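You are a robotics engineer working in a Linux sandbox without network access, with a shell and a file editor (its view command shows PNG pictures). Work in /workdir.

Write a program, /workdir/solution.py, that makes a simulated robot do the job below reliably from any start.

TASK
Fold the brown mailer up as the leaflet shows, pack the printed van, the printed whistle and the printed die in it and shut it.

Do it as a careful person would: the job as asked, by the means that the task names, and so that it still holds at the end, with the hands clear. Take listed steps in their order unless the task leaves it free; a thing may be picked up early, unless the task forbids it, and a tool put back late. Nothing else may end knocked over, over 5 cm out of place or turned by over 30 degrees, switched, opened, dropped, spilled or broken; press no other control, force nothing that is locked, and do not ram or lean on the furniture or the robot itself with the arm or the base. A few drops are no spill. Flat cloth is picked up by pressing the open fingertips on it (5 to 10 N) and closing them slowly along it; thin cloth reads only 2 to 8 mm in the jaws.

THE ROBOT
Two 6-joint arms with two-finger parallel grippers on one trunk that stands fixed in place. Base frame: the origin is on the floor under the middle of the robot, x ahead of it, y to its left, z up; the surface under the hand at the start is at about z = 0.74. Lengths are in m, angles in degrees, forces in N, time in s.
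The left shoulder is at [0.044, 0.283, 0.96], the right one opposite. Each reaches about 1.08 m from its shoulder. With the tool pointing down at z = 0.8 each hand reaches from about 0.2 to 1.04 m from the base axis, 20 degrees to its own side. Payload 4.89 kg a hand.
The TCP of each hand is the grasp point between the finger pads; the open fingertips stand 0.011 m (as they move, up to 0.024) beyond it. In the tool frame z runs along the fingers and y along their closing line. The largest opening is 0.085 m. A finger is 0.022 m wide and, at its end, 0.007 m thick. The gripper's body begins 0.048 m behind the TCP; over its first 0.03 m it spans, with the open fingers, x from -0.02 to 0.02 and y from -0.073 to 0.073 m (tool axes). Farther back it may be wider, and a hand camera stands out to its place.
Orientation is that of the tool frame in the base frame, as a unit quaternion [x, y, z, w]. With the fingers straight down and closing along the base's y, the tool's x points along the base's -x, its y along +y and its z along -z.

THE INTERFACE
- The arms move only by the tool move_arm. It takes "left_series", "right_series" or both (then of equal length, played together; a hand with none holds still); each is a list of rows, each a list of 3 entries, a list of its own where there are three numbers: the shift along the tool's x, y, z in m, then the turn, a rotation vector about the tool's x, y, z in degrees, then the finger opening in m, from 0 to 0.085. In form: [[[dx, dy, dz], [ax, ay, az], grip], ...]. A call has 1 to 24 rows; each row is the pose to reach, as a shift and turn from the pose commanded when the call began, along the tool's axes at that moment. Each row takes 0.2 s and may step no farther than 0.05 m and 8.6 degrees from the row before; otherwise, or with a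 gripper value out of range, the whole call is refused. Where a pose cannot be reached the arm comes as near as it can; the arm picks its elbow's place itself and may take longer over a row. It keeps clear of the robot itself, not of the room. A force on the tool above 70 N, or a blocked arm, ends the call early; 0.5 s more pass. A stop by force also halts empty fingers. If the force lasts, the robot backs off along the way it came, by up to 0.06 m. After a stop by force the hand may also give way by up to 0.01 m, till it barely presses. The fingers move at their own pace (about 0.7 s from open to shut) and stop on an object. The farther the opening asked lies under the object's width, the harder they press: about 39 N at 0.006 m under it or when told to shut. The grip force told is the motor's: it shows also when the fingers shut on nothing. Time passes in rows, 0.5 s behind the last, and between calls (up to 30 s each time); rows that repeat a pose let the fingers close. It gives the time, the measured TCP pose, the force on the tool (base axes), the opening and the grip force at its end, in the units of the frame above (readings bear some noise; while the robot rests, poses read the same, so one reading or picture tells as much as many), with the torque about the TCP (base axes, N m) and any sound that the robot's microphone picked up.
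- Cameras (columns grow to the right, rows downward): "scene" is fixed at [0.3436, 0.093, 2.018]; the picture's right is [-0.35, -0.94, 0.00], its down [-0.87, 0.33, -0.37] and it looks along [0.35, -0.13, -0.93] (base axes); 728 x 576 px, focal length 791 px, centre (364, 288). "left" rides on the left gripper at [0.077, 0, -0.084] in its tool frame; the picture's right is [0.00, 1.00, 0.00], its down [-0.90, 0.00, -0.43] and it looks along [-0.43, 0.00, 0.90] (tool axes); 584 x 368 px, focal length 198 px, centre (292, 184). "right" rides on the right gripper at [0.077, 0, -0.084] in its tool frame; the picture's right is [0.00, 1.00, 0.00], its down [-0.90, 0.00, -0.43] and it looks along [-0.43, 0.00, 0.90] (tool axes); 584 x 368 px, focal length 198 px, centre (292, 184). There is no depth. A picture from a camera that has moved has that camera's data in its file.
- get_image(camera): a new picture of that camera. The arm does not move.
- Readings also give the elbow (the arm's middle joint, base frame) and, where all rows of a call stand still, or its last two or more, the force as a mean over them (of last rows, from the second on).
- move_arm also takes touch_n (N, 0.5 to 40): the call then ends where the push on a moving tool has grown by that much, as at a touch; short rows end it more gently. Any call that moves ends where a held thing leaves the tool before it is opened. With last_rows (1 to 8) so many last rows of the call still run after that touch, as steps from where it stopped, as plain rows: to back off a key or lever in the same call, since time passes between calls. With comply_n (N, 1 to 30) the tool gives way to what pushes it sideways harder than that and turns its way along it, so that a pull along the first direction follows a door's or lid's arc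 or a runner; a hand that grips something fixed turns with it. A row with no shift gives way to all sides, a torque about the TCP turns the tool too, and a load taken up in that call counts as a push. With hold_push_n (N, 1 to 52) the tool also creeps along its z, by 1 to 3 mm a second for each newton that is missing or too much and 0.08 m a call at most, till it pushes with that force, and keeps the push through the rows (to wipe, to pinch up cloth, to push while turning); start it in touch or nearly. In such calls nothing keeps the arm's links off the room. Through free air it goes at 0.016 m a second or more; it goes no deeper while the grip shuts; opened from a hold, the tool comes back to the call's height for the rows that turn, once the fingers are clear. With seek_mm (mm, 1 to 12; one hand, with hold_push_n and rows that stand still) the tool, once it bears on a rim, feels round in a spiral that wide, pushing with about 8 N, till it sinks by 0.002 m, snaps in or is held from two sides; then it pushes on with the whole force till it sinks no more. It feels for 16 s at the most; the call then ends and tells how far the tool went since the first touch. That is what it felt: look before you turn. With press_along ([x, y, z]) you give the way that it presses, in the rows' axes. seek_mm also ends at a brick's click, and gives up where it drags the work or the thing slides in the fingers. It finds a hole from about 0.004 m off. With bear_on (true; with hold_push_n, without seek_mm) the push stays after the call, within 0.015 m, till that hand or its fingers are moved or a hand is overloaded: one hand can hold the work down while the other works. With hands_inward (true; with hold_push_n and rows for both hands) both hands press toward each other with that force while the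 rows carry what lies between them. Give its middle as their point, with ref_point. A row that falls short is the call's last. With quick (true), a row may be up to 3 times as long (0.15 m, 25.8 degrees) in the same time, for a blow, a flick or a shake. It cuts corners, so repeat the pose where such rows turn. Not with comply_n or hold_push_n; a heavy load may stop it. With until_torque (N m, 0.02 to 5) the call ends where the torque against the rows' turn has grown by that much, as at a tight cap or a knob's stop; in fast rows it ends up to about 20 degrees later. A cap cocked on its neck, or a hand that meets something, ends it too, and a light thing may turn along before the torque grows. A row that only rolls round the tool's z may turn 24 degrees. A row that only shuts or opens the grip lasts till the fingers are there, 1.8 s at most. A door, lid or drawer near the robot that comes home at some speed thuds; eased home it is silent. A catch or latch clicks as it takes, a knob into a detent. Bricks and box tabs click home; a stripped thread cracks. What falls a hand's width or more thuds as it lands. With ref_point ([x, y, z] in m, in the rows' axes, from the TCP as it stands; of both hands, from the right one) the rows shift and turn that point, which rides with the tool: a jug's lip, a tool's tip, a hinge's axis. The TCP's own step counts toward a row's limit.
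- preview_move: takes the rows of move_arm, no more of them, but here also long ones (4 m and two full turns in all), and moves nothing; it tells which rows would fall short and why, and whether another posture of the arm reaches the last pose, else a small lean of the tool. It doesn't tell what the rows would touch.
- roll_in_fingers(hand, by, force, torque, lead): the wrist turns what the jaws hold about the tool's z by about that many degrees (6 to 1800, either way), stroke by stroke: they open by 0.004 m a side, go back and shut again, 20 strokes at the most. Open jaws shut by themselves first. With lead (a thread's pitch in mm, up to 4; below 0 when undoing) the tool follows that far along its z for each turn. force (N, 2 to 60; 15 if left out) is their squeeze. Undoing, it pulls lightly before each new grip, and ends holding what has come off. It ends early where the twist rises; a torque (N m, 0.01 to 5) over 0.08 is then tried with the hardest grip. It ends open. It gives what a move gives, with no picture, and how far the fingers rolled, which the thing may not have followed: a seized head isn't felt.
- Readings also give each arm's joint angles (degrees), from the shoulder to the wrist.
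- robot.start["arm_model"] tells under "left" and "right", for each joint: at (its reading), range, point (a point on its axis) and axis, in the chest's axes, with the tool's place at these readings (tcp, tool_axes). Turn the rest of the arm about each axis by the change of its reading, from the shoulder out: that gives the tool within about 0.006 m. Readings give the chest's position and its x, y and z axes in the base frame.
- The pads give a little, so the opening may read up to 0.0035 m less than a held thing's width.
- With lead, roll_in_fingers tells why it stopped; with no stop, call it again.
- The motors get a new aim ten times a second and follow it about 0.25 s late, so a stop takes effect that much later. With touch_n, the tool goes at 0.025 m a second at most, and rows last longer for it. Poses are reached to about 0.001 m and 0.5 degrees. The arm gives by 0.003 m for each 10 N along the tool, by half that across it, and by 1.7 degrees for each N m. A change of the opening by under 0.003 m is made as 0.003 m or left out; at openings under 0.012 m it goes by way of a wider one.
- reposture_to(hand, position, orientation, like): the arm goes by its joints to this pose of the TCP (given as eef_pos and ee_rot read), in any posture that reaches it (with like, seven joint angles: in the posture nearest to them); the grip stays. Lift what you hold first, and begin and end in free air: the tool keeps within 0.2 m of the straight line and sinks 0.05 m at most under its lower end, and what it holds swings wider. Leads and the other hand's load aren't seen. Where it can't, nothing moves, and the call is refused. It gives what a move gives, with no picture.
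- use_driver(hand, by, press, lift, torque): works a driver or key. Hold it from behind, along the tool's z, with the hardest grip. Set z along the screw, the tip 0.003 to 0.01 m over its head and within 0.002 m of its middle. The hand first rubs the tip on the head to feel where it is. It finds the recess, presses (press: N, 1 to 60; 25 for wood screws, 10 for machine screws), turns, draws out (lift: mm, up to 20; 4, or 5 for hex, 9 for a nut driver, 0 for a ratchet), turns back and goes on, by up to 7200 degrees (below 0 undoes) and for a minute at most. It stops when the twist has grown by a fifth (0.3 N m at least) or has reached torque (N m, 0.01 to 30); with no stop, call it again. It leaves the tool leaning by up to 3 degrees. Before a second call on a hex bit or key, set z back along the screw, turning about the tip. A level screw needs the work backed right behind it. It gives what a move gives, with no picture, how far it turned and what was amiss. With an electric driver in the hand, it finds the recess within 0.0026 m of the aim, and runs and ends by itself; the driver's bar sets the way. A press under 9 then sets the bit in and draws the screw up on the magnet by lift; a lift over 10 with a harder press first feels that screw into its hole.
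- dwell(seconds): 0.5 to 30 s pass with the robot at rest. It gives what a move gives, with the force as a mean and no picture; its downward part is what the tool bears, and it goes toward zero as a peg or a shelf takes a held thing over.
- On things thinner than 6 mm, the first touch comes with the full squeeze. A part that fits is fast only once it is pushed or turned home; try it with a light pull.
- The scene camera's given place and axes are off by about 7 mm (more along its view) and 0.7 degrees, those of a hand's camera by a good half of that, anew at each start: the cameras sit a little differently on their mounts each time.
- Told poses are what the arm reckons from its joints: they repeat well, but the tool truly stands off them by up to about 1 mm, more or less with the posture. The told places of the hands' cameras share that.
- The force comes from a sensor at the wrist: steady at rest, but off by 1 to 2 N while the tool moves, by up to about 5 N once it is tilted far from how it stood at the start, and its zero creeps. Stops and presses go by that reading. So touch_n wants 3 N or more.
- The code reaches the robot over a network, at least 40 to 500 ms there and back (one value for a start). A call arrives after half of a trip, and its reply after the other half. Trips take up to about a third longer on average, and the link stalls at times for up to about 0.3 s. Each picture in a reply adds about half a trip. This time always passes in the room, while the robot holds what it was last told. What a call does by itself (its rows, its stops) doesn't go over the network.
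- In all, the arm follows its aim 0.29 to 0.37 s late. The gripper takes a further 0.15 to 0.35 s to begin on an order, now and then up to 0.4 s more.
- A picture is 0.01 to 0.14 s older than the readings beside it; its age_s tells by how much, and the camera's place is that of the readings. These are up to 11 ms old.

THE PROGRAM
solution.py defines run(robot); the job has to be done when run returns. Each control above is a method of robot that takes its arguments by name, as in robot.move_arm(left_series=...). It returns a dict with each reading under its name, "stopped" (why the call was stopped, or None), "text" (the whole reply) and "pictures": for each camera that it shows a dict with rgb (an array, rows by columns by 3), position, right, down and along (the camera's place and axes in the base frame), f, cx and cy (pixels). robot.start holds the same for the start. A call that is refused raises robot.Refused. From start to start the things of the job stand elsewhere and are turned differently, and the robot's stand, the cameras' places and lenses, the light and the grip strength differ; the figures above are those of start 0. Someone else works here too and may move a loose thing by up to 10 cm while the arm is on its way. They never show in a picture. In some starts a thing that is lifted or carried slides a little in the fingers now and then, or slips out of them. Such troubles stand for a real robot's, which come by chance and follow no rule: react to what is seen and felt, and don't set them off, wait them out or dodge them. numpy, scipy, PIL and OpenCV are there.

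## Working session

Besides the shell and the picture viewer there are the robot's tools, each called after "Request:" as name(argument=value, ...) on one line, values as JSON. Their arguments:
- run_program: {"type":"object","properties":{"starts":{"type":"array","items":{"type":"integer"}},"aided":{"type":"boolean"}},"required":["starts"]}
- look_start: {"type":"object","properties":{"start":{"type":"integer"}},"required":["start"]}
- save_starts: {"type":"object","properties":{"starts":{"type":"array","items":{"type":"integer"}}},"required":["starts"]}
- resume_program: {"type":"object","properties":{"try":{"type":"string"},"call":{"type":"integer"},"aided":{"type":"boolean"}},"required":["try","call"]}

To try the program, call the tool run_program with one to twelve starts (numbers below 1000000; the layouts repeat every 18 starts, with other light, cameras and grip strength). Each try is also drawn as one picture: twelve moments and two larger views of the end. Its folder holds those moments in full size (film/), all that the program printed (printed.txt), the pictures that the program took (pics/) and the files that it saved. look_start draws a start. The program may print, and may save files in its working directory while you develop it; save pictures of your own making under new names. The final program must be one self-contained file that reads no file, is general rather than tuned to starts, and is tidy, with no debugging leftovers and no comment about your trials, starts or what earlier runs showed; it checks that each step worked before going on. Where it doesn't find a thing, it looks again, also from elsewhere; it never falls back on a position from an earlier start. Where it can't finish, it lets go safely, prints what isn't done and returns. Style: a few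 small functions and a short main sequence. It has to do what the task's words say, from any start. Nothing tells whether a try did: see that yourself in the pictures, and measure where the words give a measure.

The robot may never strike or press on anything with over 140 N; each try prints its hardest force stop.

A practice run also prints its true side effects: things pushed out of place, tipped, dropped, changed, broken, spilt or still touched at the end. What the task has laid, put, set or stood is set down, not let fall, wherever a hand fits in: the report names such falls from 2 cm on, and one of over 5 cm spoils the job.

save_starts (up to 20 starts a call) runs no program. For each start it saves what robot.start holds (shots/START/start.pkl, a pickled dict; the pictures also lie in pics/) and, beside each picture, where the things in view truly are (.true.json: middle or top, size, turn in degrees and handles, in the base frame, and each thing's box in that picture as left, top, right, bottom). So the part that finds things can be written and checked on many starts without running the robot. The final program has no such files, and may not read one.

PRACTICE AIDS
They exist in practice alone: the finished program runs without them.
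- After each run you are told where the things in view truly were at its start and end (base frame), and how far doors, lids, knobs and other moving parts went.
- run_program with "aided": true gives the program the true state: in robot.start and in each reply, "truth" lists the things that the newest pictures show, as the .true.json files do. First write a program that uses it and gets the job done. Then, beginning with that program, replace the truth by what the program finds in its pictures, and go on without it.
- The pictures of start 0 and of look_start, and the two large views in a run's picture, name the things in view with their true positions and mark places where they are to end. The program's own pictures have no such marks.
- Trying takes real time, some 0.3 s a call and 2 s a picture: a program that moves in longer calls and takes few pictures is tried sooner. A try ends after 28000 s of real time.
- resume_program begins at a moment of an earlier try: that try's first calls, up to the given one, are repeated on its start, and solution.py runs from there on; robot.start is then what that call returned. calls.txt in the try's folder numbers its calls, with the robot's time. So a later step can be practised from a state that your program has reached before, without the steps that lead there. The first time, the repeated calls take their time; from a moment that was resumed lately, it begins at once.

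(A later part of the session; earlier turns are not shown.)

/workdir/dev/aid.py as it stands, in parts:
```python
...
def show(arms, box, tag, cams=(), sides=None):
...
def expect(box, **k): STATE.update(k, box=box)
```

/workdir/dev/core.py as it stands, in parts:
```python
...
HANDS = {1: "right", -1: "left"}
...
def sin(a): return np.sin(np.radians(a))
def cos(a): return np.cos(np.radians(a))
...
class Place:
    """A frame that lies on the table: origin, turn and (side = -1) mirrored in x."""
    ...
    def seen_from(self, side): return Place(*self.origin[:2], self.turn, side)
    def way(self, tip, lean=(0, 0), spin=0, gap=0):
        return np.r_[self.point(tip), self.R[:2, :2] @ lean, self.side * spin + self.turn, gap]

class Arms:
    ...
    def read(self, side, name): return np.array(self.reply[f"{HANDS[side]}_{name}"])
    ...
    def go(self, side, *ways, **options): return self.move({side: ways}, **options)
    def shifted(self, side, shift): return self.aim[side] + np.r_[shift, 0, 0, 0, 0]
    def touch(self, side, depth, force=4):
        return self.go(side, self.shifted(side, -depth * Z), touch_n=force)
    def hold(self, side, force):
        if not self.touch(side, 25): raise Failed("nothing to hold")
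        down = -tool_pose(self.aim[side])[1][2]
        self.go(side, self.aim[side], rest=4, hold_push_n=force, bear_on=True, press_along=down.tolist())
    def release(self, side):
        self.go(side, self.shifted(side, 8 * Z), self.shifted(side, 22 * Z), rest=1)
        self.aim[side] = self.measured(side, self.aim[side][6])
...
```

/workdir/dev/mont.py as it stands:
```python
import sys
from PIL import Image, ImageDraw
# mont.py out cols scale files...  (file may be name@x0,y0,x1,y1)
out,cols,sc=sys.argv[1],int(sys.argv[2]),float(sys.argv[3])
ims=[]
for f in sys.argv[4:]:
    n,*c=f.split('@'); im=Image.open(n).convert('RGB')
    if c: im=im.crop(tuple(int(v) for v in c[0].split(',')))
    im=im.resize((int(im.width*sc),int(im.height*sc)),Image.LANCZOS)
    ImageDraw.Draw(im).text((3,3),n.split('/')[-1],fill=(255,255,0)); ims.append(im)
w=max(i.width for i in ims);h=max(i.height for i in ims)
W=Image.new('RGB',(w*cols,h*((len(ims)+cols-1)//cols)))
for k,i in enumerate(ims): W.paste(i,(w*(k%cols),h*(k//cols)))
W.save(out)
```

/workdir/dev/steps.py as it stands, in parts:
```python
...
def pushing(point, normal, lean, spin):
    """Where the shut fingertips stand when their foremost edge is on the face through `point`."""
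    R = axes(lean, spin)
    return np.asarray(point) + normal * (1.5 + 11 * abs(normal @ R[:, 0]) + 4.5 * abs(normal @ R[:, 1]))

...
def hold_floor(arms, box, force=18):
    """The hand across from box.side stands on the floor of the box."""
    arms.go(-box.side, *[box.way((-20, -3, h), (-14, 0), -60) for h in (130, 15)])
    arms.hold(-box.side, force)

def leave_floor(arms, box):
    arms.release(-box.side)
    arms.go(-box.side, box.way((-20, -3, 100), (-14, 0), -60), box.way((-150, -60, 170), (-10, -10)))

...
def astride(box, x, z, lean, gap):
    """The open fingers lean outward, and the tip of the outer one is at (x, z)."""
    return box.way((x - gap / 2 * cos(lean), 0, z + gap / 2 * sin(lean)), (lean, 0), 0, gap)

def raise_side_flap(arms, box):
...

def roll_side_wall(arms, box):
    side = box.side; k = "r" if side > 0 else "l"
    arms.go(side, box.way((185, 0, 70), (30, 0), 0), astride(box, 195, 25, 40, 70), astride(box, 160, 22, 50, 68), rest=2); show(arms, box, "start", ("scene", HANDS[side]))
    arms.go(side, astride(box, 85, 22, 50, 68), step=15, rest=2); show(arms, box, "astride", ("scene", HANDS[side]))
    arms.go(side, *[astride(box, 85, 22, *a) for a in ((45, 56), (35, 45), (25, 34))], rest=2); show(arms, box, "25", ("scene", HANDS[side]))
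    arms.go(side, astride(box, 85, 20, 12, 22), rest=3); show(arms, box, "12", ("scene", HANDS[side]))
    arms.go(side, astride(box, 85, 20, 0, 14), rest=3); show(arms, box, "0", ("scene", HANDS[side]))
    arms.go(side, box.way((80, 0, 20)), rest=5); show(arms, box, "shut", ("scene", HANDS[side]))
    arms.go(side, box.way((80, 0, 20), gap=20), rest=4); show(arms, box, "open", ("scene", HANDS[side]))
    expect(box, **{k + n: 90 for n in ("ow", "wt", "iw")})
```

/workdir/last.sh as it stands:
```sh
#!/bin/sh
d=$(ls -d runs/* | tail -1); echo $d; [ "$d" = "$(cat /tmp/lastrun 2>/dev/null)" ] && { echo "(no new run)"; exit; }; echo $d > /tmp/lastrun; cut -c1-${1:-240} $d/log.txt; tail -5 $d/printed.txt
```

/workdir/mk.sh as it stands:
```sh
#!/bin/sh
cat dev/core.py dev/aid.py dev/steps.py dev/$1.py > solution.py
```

View /workdir/v/a.png

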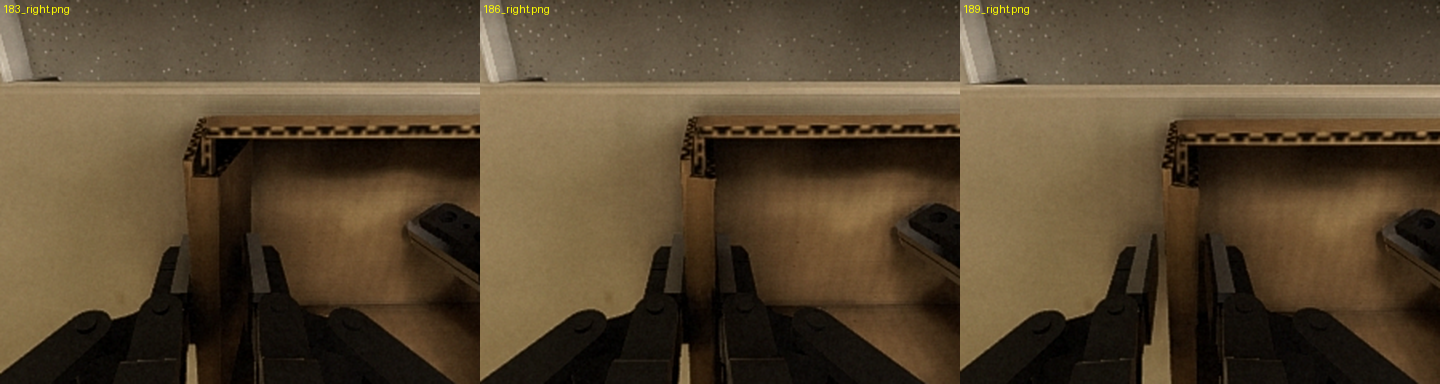

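```bash
cd /workdir && cat > dev/t5.py <<'E'
@guarded
def run(arms):
    box = Place(80.5, 648)
    arms.go(1, box.way((80, 0, 75), gap=20), box.way((79, 0, 75)), rest=3); show(arms, box, "above", ("scene", "right"))
    arms.touch(1, 20, 4); show(arms, box, "touch", ("right",))
    for k in range(4):
        arms.go(1, arms.shifted(1, -2.5 * Z), rest=3); show(arms, box, "press", ("right",))
    arms.go(1, box.way((79, 0, 80)), box.way((30, 0, 100), (-15, 0)), rest=2); show(arms, box, "off", ("scene", "right"))
E
./mk.sh t5; tail -3 runs/027_start11/calls.txt
```

```text
151 272.3 s move_arm
152 272.3 s get_image
153 272.4 s get_image
```

Request:
resume_program(try="027_start11", call=151, aided=true)

```text
start 11: the program ran to its end; ended at 286 s after 17 calls; force stops 0; side effects: mailer is still touched; mailer lid is still touched; picture: runs/028_start11/film.png
truly, at the start (base frame, m): brown mailer middle [0.763, 0.027, 0.741], turned -89.0 degrees; printed van middle [0.847, -0.341, 0.75], turned -175.0 degrees; brown mailer inside top [0.767, 0.027, 0.743], turned -89.0 degrees; printed whistle middle [0.988, -0.289, 0.748], turned -148.0 degrees; printed die middle [0.934, 0.219, 0.75], turned 23.0 degrees; brown mailer left front ear middle [0.682, 0.128, 0.741], turned to -0.0 degrees (shut 90.0, open 0.0); brown mailer left inner wall middle [0.759, 0.204, 0.741], turned to -0.0 degrees (shut 90.0, open 0.0); brown mailer left wall top middle [0.76, 0.172, 0.741], turned to -0.0 degrees (shut 90.0, open 0.0); nozzle middle [0.775, 0.335, 0.761], turned -90.0 degrees; brown mailer left outer wall middle [0.761, 0.14, 0.741], turned to -0.0 degrees (shut 90.0, open 0.0); nozzle holder middle [0.771, 0.335, 0.749], turned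 -90.0 degrees; brown mailer right inner wall middle [0.768, -0.149, 0.741], turned to -0.0 degrees (shut 90.0, open 0.0); brown mailer front wall middle [0.683, 0.025, 0.741], turned to 0.0 degrees (shut 90.0, open 0.0); brown mailer right wall top middle [0.767, -0.118, 0.741], turned to -0.0 degrees (shut 90.0, open 0.0); brown mailer left back ear middle [0.84, 0.132, 0.741], turned to 0.0 degrees (shut 90.0, open 0.0); silicone sock middle [0.715, 0.47, 0.757], turned 0.0 degrees
truly, at the end (base frame, m): brown mailer middle [0.649, -0.08, 0.741], turned -90.0 degrees; printed van middle [0.847, -0.341, 0.75], turned -175.0 degrees; brown mailer inside top [0.653, -0.08, 0.743], turned -90.0 degrees; printed whistle middle [0.988, -0.289, 0.748], turned -148.0 degrees; printed die middle [0.934, 0.219, 0.75], turned 23.0 degrees; brown mailer front wall middle [0.596, -0.081, 0.77], turned to 88.5 degrees (shut 90.0, open 0.0); brown mailer left front ear middle [0.618, -0.001, 0.77], turned to 91.0 degrees (shut 90.0, open 0.0); brown mailer back wall middle [0.701, -0.08, 0.771], turned to 88.1 degrees (shut 90.0, open 0.0); brown mailer left back ear middle [0.678, 0.002, 0.77], turned to 85.2 degrees (shut 90.0, open 0.0); brown mailer lid middle [0.71, -0.08, 0.849], turned to -7.3 degrees (shut 90.0, open 0.0); brown mailer right wall top middle [0.649, -0.161, 0.8], turned to 89.2 degrees (shut 90.0, open 0.0); brown mailer right lid wing middle [0.71, -0.173, 0.849], turned to 0.0 degrees (shut 90.0, open 0.0); brown mailer left outer wall middle [0.648, 0.032, 0.742], turned to 0.1 degrees (shut 90.0, open 0.0); brown mailer tuck flap middle [0.722, -0.08, 0.923], turned to -0.8 degrees (shut 90.0, open 0.0); brown mailer right inner wall middle [0.649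, -0.157, 0.771], turned to 90.1 degrees (shut 90.0, open 0.0); brown mailer right outer wall middle [0.649, -0.164, 0.771], turned to 89.5 degrees (shut 90.0, open 0.0)
truly, parts that move: brown mailer left front ear turns from 90 (shut) to 0 (open) degrees: -0 at the start, -0 to 91 on the way, 91 at the end; brown mailer left inner wall turns from 90 (shut) to 0 (open) degrees: -0 at the start, -0 to -0 on the way, -0 at the end; brown mailer left wall top turns from 90 (shut) to 0 (open) degrees: -0 at the start, -0 to -0 on the way, 0 at the end; brown mailer left outer wall turns from 90 (shut) to 0 (open) degrees: -0 at the start, -0 to 0.1 on the way, 0.1 at the end; brown mailer right inner wall turns from 90 (shut) to 0 (open) degrees: -0 at the start, -0 to 110.1 on the way, 90.1 at the end; brown mailer front wall turns from 90 (shut) to 0 (open) degrees: 0 at the start, 0 to 88.5 on the way, 88.5 at the end; brown mailer right wall top turns from 90 (shut) to 0 (open) degrees: -0 at the start, -0 to 89.2 on the way, 89.2 at the end; brown mailer left back ear turns from 90 (shut) to 0 (open) degrees: 0 at the start, 0 to 85.3 on the way, 85.2 at the end
```

```bash
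cd /workdir && ./last.sh 330 | sed 's/lbe=[-0-9?]* //; s/lfe=[-0-9?]* //; s/tf=[-0-9?]* //'; cd $(cat /tmp/lastrun)/pics; python ../../../dev/mont.py ../../../v/a.png 2 1.3 $(ls *_right.png | sed -n '1p;$p')
```

```text
runs/028_start11
[1] above t=275.4 |r [79.  0. 75.] e=[0.1 0.3 0.5] F=[-0. -0.  0.] w=0.0 
      bw=83 fw=82 rbe=90 rfe=90 riw=109 row=90 rwt=70 | [0.648, -0.081, 0.741] -90.0 0 
[4] touch t=277.1 |r [79.  0. 62.] e=[0. 0. 0.] F=[-1. -0.  1.] w=0.0 ["stopped in row 1 (right hand): the force on the tool changed by as much as was asked; the commanded pose now lies on the row's line, as far along as t"]
      bw=83 fw=82 rbe=89 rfe=89 riw=103 row=90 rwt=76 | [0.648, -0.081, 0.741] -90.0 0 
[6] press t=278.8 |r [79.  1. 62.] e=[-0.1  0.7  2.3] F=[-0.  0.  4.] w=0.0 
      bw=83 fw=82 rbe=89 rfe=90 riw=102 row=90 rwt=77 | [0.648, -0.081, 0.741] -90.0 0 
[8] press t=280.4 |r [79.  1. 62.] e=[-0.2  0.7  4.3] F=[ 0. -1.  9.] w=0.0 
      bw=83 fw=82 rbe=89 rfe=90 riw=99 row=90 rwt=80 | [0.648, -0.081, 0.741] -90.0 0 
[10] press t=282.0 |r [78.  1. 61.] e=[-0.7  0.8  6.1] F=[-0. -2. 12.] w=0.0 ['heard: click']
      bw=88 fw=88 rbe=90 rfe=90 riw=96 row=90 rwt=83 | [0.648, -0.081, 0.741] -90.0 0 
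[12] press t=283.7 |r [78.  1. 61.] e=[-1.1  0.9  8.2] F=[-1. -3. 17.] w=0.0 
      bw=88 fw=88 rbe=90 rfe=90 riw=90 row=90 rwt=89 | [0.648, -0.081, 0.741] -90.0 0 
FAILED 14 ['right hand out of reach, approached as far as the arm can: row 4 (row 4: the arm would meet the other arm; short by 0.006 m and 2.0 degrees)'] [23.2, 46.5, 0.0, 86.6, 140.6, 73.2, -35.3] [19.9, 34.3, 0.0, 86.9, 117.3, 101.4, 21.0]
[14] end t=285.3 |r [ 40.   2. 101.] e=[0. 0. 0.] F=[20.  1.  8.] w=0.0 
      bw=88 fw=88 l=-7 rbe=90? rfe=90? riw=90 row=90 rwt=89 | [0.649, -0.08, 0.741] -90.0 0 
```

View /workdir/v/a.png

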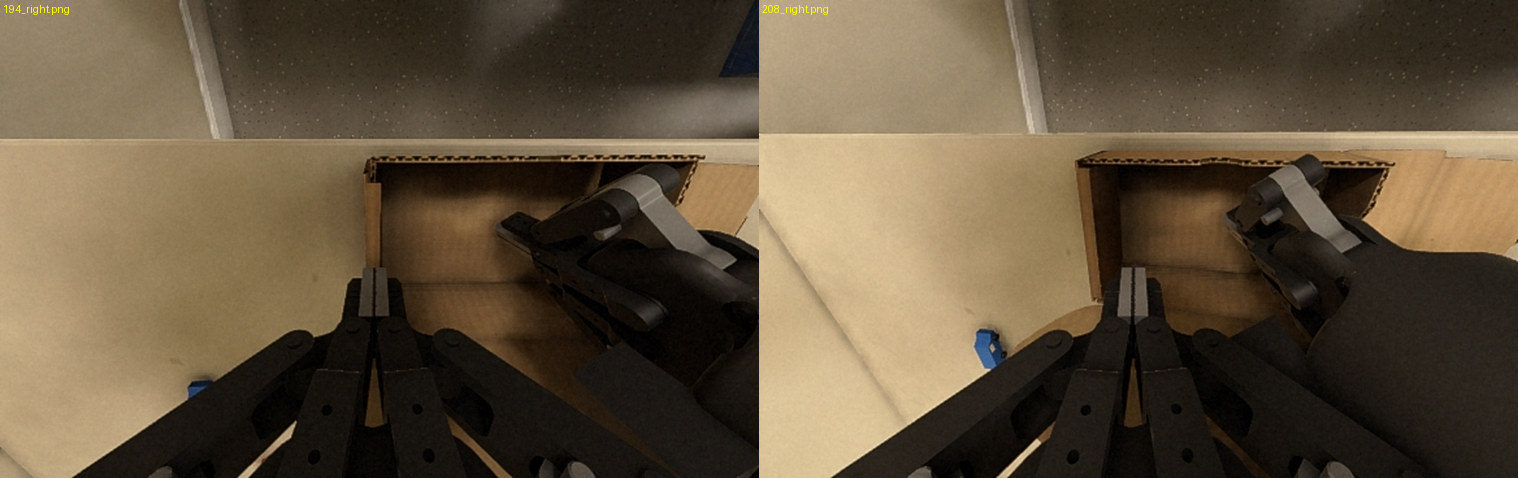

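```bash
cd /workdir && python - <<'E'
s=open('dev/steps.py').read()
s=s[:s.index("def roll_side_wall")]+'''def roll_side_wall(arms, box):
    side = box.side; k = "r" if side > 0 else "l"
    arms.go(side, box.way((185, 0, 70), (30, 0), 0), astride(box, 195, 25, 40, 70), astride(box, 160, 22, 50, 68))
    arms.go(side, astride(box, 85, 22, 50, 68), step=15, rest=2); show(arms, box, "astride", ("scene",))
    arms.go(side, *[astride(box, 85, 22, *a) for a in ((45, 56), (35, 45), (25, 34))], astride(box, 85, 22, 12, 22), rest=2); show(arms, box, "12", ("scene",))
    arms.go(side, astride(box, 85, 23, 0, 14), box.way((80, 0, 23)), rest=5); show(arms, box, "shut", ("scene",))
    arms.go(side, box.way((80, 0, 23), gap=20), box.way((80, 0, 72), gap=20), box.way((79.5, 0, 72)), rest=3)
    expect(box, **{k + n: 90 for n in ("ow", "wt", "iw")})
    arms.touch(side, 20); show(arms, box, "top", ("scene",))
    arms.go(side, arms.shifted(side, -10 * Z), step=3, rest=3); show(arms, box, "pressed", ("scene",))
    arms.go(side, box.way((80, 0, 80)), box.way((170, -60, 150), (10, -10)))

def pinch_lid(arms, box):
    """The hand across from box.side holds the lid upright."""
    side = -box.side
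    at = lambda z, gap: box.way((0, 54, z), spin=-90, gap=gap)
    arms.go(side, box.way((-100, 0, 235), spin=-45, gap=60), box.way((0, 66, 235), spin=-90, gap=60), box.way((0, 66, 190), spin=-90, gap=60), at(190, 40), at(146, 30), step=25)
    arms.go(side, at(146, 0), rest=4)

def wing_way(box, angle):
    along, normal = np.array([cos(angle), -sin(angle), 0]), np.array([sin(angle), cos(angle), 0])
    keys = [-30, 0, 45, 90, 130, 180]
    lean = np.interp(angle, keys, [45, 45, 48, 48, 40, 28]), np.interp(angle, keys, [10, 8, 0, -15, -30, -40])
    return box.way(pushing(np.array([72, 54, 118]) + 36 * along, normal, lean, 0), lean, 0)

def fold_wing(arms, box, top=177):
    side = box.side; k = "r" if side > 0 else "l"
    expect(box, l=0, tf=0)
    pinch_lid(arms, box); show(arms, box, "pinched", ("scene",), (-side,))
    first = wing_way(box, -30)
    arms.go(side, box.way((170, 40, 130), (35, 0)), first + np.r_[box.R @ (40, 5, 0), 0, 0, 0, 0], first)
    expect(box, **{k + "lw": None})
    arms.go(side, *[wing_way(box, a) for a in range(-20, 91, 10)], rest=1); show(arms, box, "90", ("scene",))
    arms.go(side, *[wing_way(box, a) for a in np.linspace(100, top, 9)], rest=2); show(arms, box, "top", ("scene", HANDS[side]))
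    arms.go(side, *[wing_way(box, a) for a in np.linspace(top, 65, 12)], box.way((170, -40, 150), (20, -10))); show(arms, box, "free", ("scene",))
    expect(box, **{k + "lw": 93})

def leave_lid(arms, box):
    arms.go(-box.side, box.way((0, 54, 146), spin=-90, gap=30), box.way((0, 54, 235), spin=-90, gap=30), box.way((-170, -30, 235), (-10, -10)))

def lid_corner(lid):
    return np.array([0, 51.5 - 99.6 * sin(lid), 59.5 + 99.6 * cos(lid)])

def tuck_direction(lid, tuck):
    return np.array([0, -sin(lid + tuck), cos(lid + tuck)])

def crease_tuck(arms, box):
    side = -box.side
    at = lambda lid, tuck, r, gap: box.way(lid_corner(lid) + r * tuck_direction(lid, tuck), (0, -lid - tuck), -90, gap)
    arms.go(box.side, *[box.way((81, -10, h), (15, 0), 0) for h in (130, 75)])
    arms.hold(box.side, 20); show(arms, box, "hold")
    expect(box, tf=None, l=None, llw=None, rlw=None)
    arms.go(side, box.way((0, 54, 146), spin=-90, gap=20), at(0, 0, 12, 20), at(0, 0, 12, 0), rest=4); show(arms, box, "tuck", ("scene",), (side,))
    arms.go(side, *[at(-t * 0.3, t, 12, 0) for t in range(10, 121, 10)], rest=2); show(arms, box, "creased", ("scene",), (side,))
    arms.go(side, *[at(-t * 0.3 + 5, t, 12, 0) for t in range(110, 59, -10)], at(-13, 60, 12, 30), at(-13, 60, 75, 30), rest=2); show(arms, box, "let", ("scene",), (side,))

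def corner_way(box, lid, tuck, on_lid=28, on_tuck=28):
    """One fingertip on the back of the lid and the other on the back of the tuck flap."""
    a = lid_corner(lid) + on_lid * np.array([0, sin(lid), -cos(lid)]) + 1.5 * np.array([0, cos(lid), sin(lid)])
    b = lid_corner(lid) + on_tuck * tuck_direction(lid, tuck) + 1.5 * np.array([0, cos(lid + tuck), sin(lid + tuck)])
    return box.way((a + b) / 2, (0, np.degrees(np.arctan2(b[2] - a[2], a[1] - b[1]))), -90, np.linalg.norm(a - b))

def shut_lid(arms, box):
    side = -box.side
    early = lambda l: box.way(lid_corner(l) + (0, -20, 4), (0, 25), -90, 50)
    arms.go(side, box.way((0, 20, 240), (0, -20), -90, 50), box.way((0, 85, 200), (0, 15), -90, 50), *map(early, (-28, -15, 0, 15)), corner_way(box, 35, 68), rest=2); show(arms, box, "35", ("scene", HANDS[side]), (side,))
    arms.go(side, corner_way(box, 45, 80), corner_way(box, 50, 100), corner_way(box, 53, 116), step=15, rest=3); show(arms, box, "53", ("scene", HANDS[side]), (side,))
    arms.go(side, corner_way(box, 60, 116), corner_way(box, 66, 115), corner_way(box, 72, 112, 28, 24), step=15, rest=2); show(arms, box, "72", ("scene", HANDS[side]), (side,))
    arms.go(side, box.way((0, -20, 120), (0, -10), -90, 45), box.way((0, -30, 120), (0, 0), -90, 0), rest=3); show(arms, box, "off", ("scene", HANDS[side]), (side,))
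    arms.go(side, box.way((0, -34, 75), (0, 0), -90), step=10, rest=2); show(arms, box, "75", ("scene",), (side,))
    arms.go(side, box.way((0, -36, 58), (0, 0), -90), step=4, rest=3); show(arms, box, "home", ("scene",), (side,))
    arms.go(side, box.way((0, -36, 110), (0, 0), -90), box.way((-150, -60, 170), (-10, -10)))
    arms.release(box.side)
    arms.go(box.side, box.way((170, -60, 170), (10, -10))); show(arms, box, "end", ("scene", "left", "right"))
'''
open('dev/steps.py','w').write(s)
open('dev/t5.py','w').write('''@guarded
def run(arms):
    box = Place(80.5, 648.5)
    expect(box, bw=88, l=-7, fw=88, lbe=88, rbe=90, lfe=90, rfe=90, row=90, rwt=90, riw=90)
    arms.go(1, box.way((80, 0, 80)), box.way((170, -60, 150), (10, -10)))
    leave_floor(arms, box)
    left = box.seen_from(-1)
    hold_floor(arms, left)
    raise_side_flap(arms, left)
    roll_side_wall(arms, left)
    leave_floor(arms, left)
    show(arms, box, "sides", ("scene",))
    fold_wing(arms, box)
    leave_lid(arms, box)
    fold_wing(arms, left)
    crease_tuck(arms, left)
    shut_lid(arms, left)
''')
E
./mk.sh t5 && python dev/dry.py; sed -n '151,170p' runs/028_start11/calls.txt | tr '\n' ';'
```

```text
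5 {r>bw: (0, 1, link), r>l: (0, -1, link), r>rwt: (0, 0, link), r>riw: (0, 0, link), r>rlw: (0, -1, link)}
6 {r>l: (4, 1, link)}
28 {l>lbe: (2, -5, pad), l>lfe: (2, -3, pad), arms: (20, link, block)}
30 {l>lbe: (0, 0, pad), arms: (13, link, block)}
31 {l>low: (0, -4, pad), l>lwt: (0, -4, pad), l>liw: (0, -5, pad), arms: (14, link, block)}
33 {l>low: (6, -5, finger), l>lwt: (2, -5, finger), l>liw: (6, -5, pad), l>lfe: (3, -1, pad), l>lbe: (6, -3, pad), arms: (14, link, block)}
35 {l>low: (0, 0, pad), l>lwt: (0, 0, pad), l>liw: (0, 0, pad), arms: (15, link, block)}
39 {l>tf: (21, -8, knuckle)}
40 {l>tf: (5, -12, link)}
45 {arms: (24, link, link)}
48 {arms: (24, link, link)}
50 {l>tf: (0, -12, link)}
51 {r>tf: (22, -8, knuckle)}
52 {r>tf: (5, -12, link)}
57 {arms: (24, link, link)}
60 {arms: (24, link, link)}
63 {l>lfe: (0, -1, pad), l>low: (0, -5, pad), l>lwt: (0, -5, pad), l>liw: (0, -4, finger)}
64 {l>lfe: (0, -1, pad), l>low: (0, -5, pad), l>lwt: (4, -5, pad), l>liw: (4, -4, finger)}
67 {arms: (-3, link, block)}
68 {arms: (-3, link, block)}
70 {arms: (7, link, palm)}
75 {arms: (21, link, knuckle)}
78 {arms: (22, link, knuckle)}
81 {arms: (22, link, knuckle)}
84 {arms: (18, link, palm)}
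86 {arms: (12, link, palm)}
88 {arms: (22, w3, block)}
89 {l>low: (0, -3, pad), l>lwt: (0, -3, pad), l>liw: (0, -1, pad)}
[11] raised [13] let [15] 40 [17] 80 [19] 110 [21] back [24] astride [26] 12 [28] shut [31] top [33] pressed [37] sides [40] pinched [43] 90 [45] top [48] free [52] pinched [55] 90 [57] top [60] free [64] hold [65] tuck [68] creased [70] let [72] 35 [75] 53 [78] 72 [81] off [84] 75 [86] home [90] end
151 272.3 s move_arm;152 275.4 s move_arm;153 275.5 s get_image;154 275.6 s get_image;155 277.1 s move_arm;156 277.2 s get_image;157 278.8 s move_arm;158 278.8 s get_image;159 280.4 s move_arm;160 280.5 s get_image;161 282.0 s move_arm;162 282.1 s get_image;163 283.7 s move_arm;164 283.7 s get_image;165 285.3 s move_arm;166 285.4 s get_image;167 285.5 s get_image;168 285.6 s get_image;
```

```bash
cd /workdir; ls; ls dev; cat mk.sh; cat dev/core.py
```

```text
dev
last.sh
mk.sh
pics
runs
shots
solution.py
start0
tab.py
v
aid.py
core.py
dry.py
e1.py
e2.py
e3.py
e4.py
e5.py
e6.py
e7.py
e8.py
e9.py
kin.py
lib.py
model.py
mont.py
r1.py
r2.py
rect.py
steps.py
t1.py
t2.py
t3.py
t4.py
t5.py
#!/bin/sh
cat dev/core.py dev/aid.py dev/steps.py dev/$1.py > solution.py
import re, numpy as np, cv2, pickle
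from scipy.spatial.transform import Rotation

X, Y, Z = np.eye(3)
HANDS = {1: "right", -1: "left"}
TO_BASE = np.column_stack([-Y, X, Z])      # the table frame (mm; right, ahead, up) in the robot's base frame
TABLE = np.array([0, 0, 0.74])

def sin(a): return np.sin(np.radians(a))
def cos(a): return np.cos(np.radians(a))
def rot(vec): return Rotation.from_rotvec(np.asarray(vec, float), degrees=True).as_matrix()
def rotvec(R): return Rotation.from_matrix(R).as_rotvec(degrees=True)
def wrap(a): return (a + 180) % 360 - 180

class Failed(Exception):
    pass

def reach(gap):
    return 57.15 * np.sqrt(1 - (gap / 114.3 - 0.106) ** 2) - 32.6

def axes(lean, spin):
    return rot([-lean[1], lean[0], 0]) @ rot(spin * Z) @ np.column_stack([-Y, -X, -Z])

def tool_pose(w):
    R = axes(w[3:5], w[5])
    return w[:3] - reach(w[6]) * R[:, 2], R

class Place:
    """A frame that lies on the table: origin, turn and (side = -1) mirrored in x."""
    def __init__(self, x=0, y=0, turn=0, side=1):
        self.origin, self.turn, self.side = np.array([x, y, 0.0]), turn, side
        self.R = rot(turn * Z) @ np.diag([side, 1, 1])
    def point(self, p): return self.origin + np.asarray(p, float) @ self.R.T
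    def local(self, p): return (np.asarray(p, float) - self.origin) @ self.R
    def seen_from(self, side): return Place(*self.origin[:2], self.turn, side)
    def way(self, tip, lean=(0, 0), spin=0, gap=0):
        return np.r_[self.point(tip), self.R[:2, :2] @ lean, self.side * spin + self.turn, gap]

class Arms:
    def __init__(self, robot):
        self.robot, self.reply, self.aim = robot, robot.start, {}
        self.T = {}; self.n = 0; self.note(robot.start)
        for side in HANDS:
            gap = self.read(side, "grip_width") * 1000
            self.aim[side] = self.measured(side, 0 if gap < 3 else min(gap, 85))
    def note(self, r):
        for t in r.get("truth", []) or []: self.T[t["name"].replace("brown mailer ", "")] = dict(t, n=self.n)
    def read(self, side, name): return np.array(self.reply[f"{HANDS[side]}_{name}"])
    def force(self, side): return self.read(side, "wrist_force") @ TO_BASE
    def measured(self, side, gap):
        R = TO_BASE.T @ Rotation.from_quat(self.read(side, "ee_rot")).as_matrix()
        tip = (self.read(side, "eef_pos") - TABLE) @ TO_BASE * 1000 + reach(gap) * R[:, 2]
        lean = -R[:2, 2] / (np.hypot(*R[:2, 2]) + 1e-9) * np.degrees(np.arccos(np.clip(-R[2, 2], -1, 1)))
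        joints = self.read(side, "joint angles")
        near = joints[0] - joints[-1]
        spin = near + wrap(-rotvec(axes(lean, 0).T @ R)[2] - near)
        return np.r_[tip, lean, spin, gap]
    def rows(self, side, ways, step, turn):
        out, last = [], self.aim[side]
        for w in ways:
            d = w - last
            angle = np.linalg.norm(d[3:5]) + abs(d[5])
            n = int(max((np.linalg.norm(d[:3]) + 0.45 * angle) / step, angle / turn, abs(d[6]) / 20)) + 1
            out += [last + d * (k + 1) / n for k in range(n)]
            last = w
        return out
    def move(self, ways, step=35, turn=7, rest=0, carrying=False, **options):
        paths = {side: self.rows(side, w, step, turn) for side, w in ways.items()}
        count, done = max(map(len, paths.values())) + rest, 0
        while done < count:
            series = {}
            for side, path in paths.items():
                part = (path + path[-1:] * count)[:count][done:done + 24]
                p0, R0 = tool_pose(self.aim[side])
                series[HANDS[side] + "_series"] = [[((p - p0) @ R0 / 1000).tolist(), rotvec(R0.T @ R).tolist(), float(np.clip(w[6], 0, 85)) / 1000]
                                                   for w in part for p, R in [tool_pose(w)]]
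                self.aim[side] = part[-1]
            self.reply = self.robot.move_arm(**series, **options); self.n += 1
            with open("texts.txt", "a") as f: print(self.n, self.reply["text"], file=f)
            stopped, short = self.reply["stopped"], "short by" in self.reply["text"]
            if short or stopped or "hold_push_n" in options:
                for side in paths:
                    self.aim[side] = self.measured(side, self.aim[side][6])
            if short:
                raise Failed([l for l in self.reply["text"].split("\n") if "short by" in l])
            if stopped and "left the tool" in stopped:
                if carrying: return True
                done += int(re.search(r"row (\d+)", stopped).group(1))
                log("   resumed after", stopped[:60])
                return self.move({side: path[max(0, min(done, len(path)) - 2):] for side, path in paths.items()}, step, turn, rest, **options)
            if stopped:
                if "touch_n" not in options: raise Failed(stopped)
                return True
            done += 24
        return False
    def go(self, side, *ways, **options): return self.move({side: ways}, **options)
    def shifted(self, side, shift): return self.aim[side] + np.r_[shift, 0, 0, 0, 0]
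    def touch(self, side, depth, force=4):
        return self.go(side, self.shifted(side, -depth * Z), touch_n=force)
    def hold(self, side, force):
        if not self.touch(side, 25): raise Failed("nothing to hold")
        down = -tool_pose(self.aim[side])[1][2]
        self.go(side, self.aim[side], rest=4, hold_push_n=force, bear_on=True, press_along=down.tolist())
    def release(self, side):
        self.go(side, self.shifted(side, 8 * Z), self.shifted(side, 22 * Z), rest=1)
        self.aim[side] = self.measured(side, self.aim[side][6])
    def lift(self, side, height): self.go(side, self.shifted(side, (height - self.aim[side][2]) * Z))
    def picture(self, camera):
        r = self.robot.get_image(camera=camera); self.n += 1; self.note(r); return r["pictures"][camera]
```

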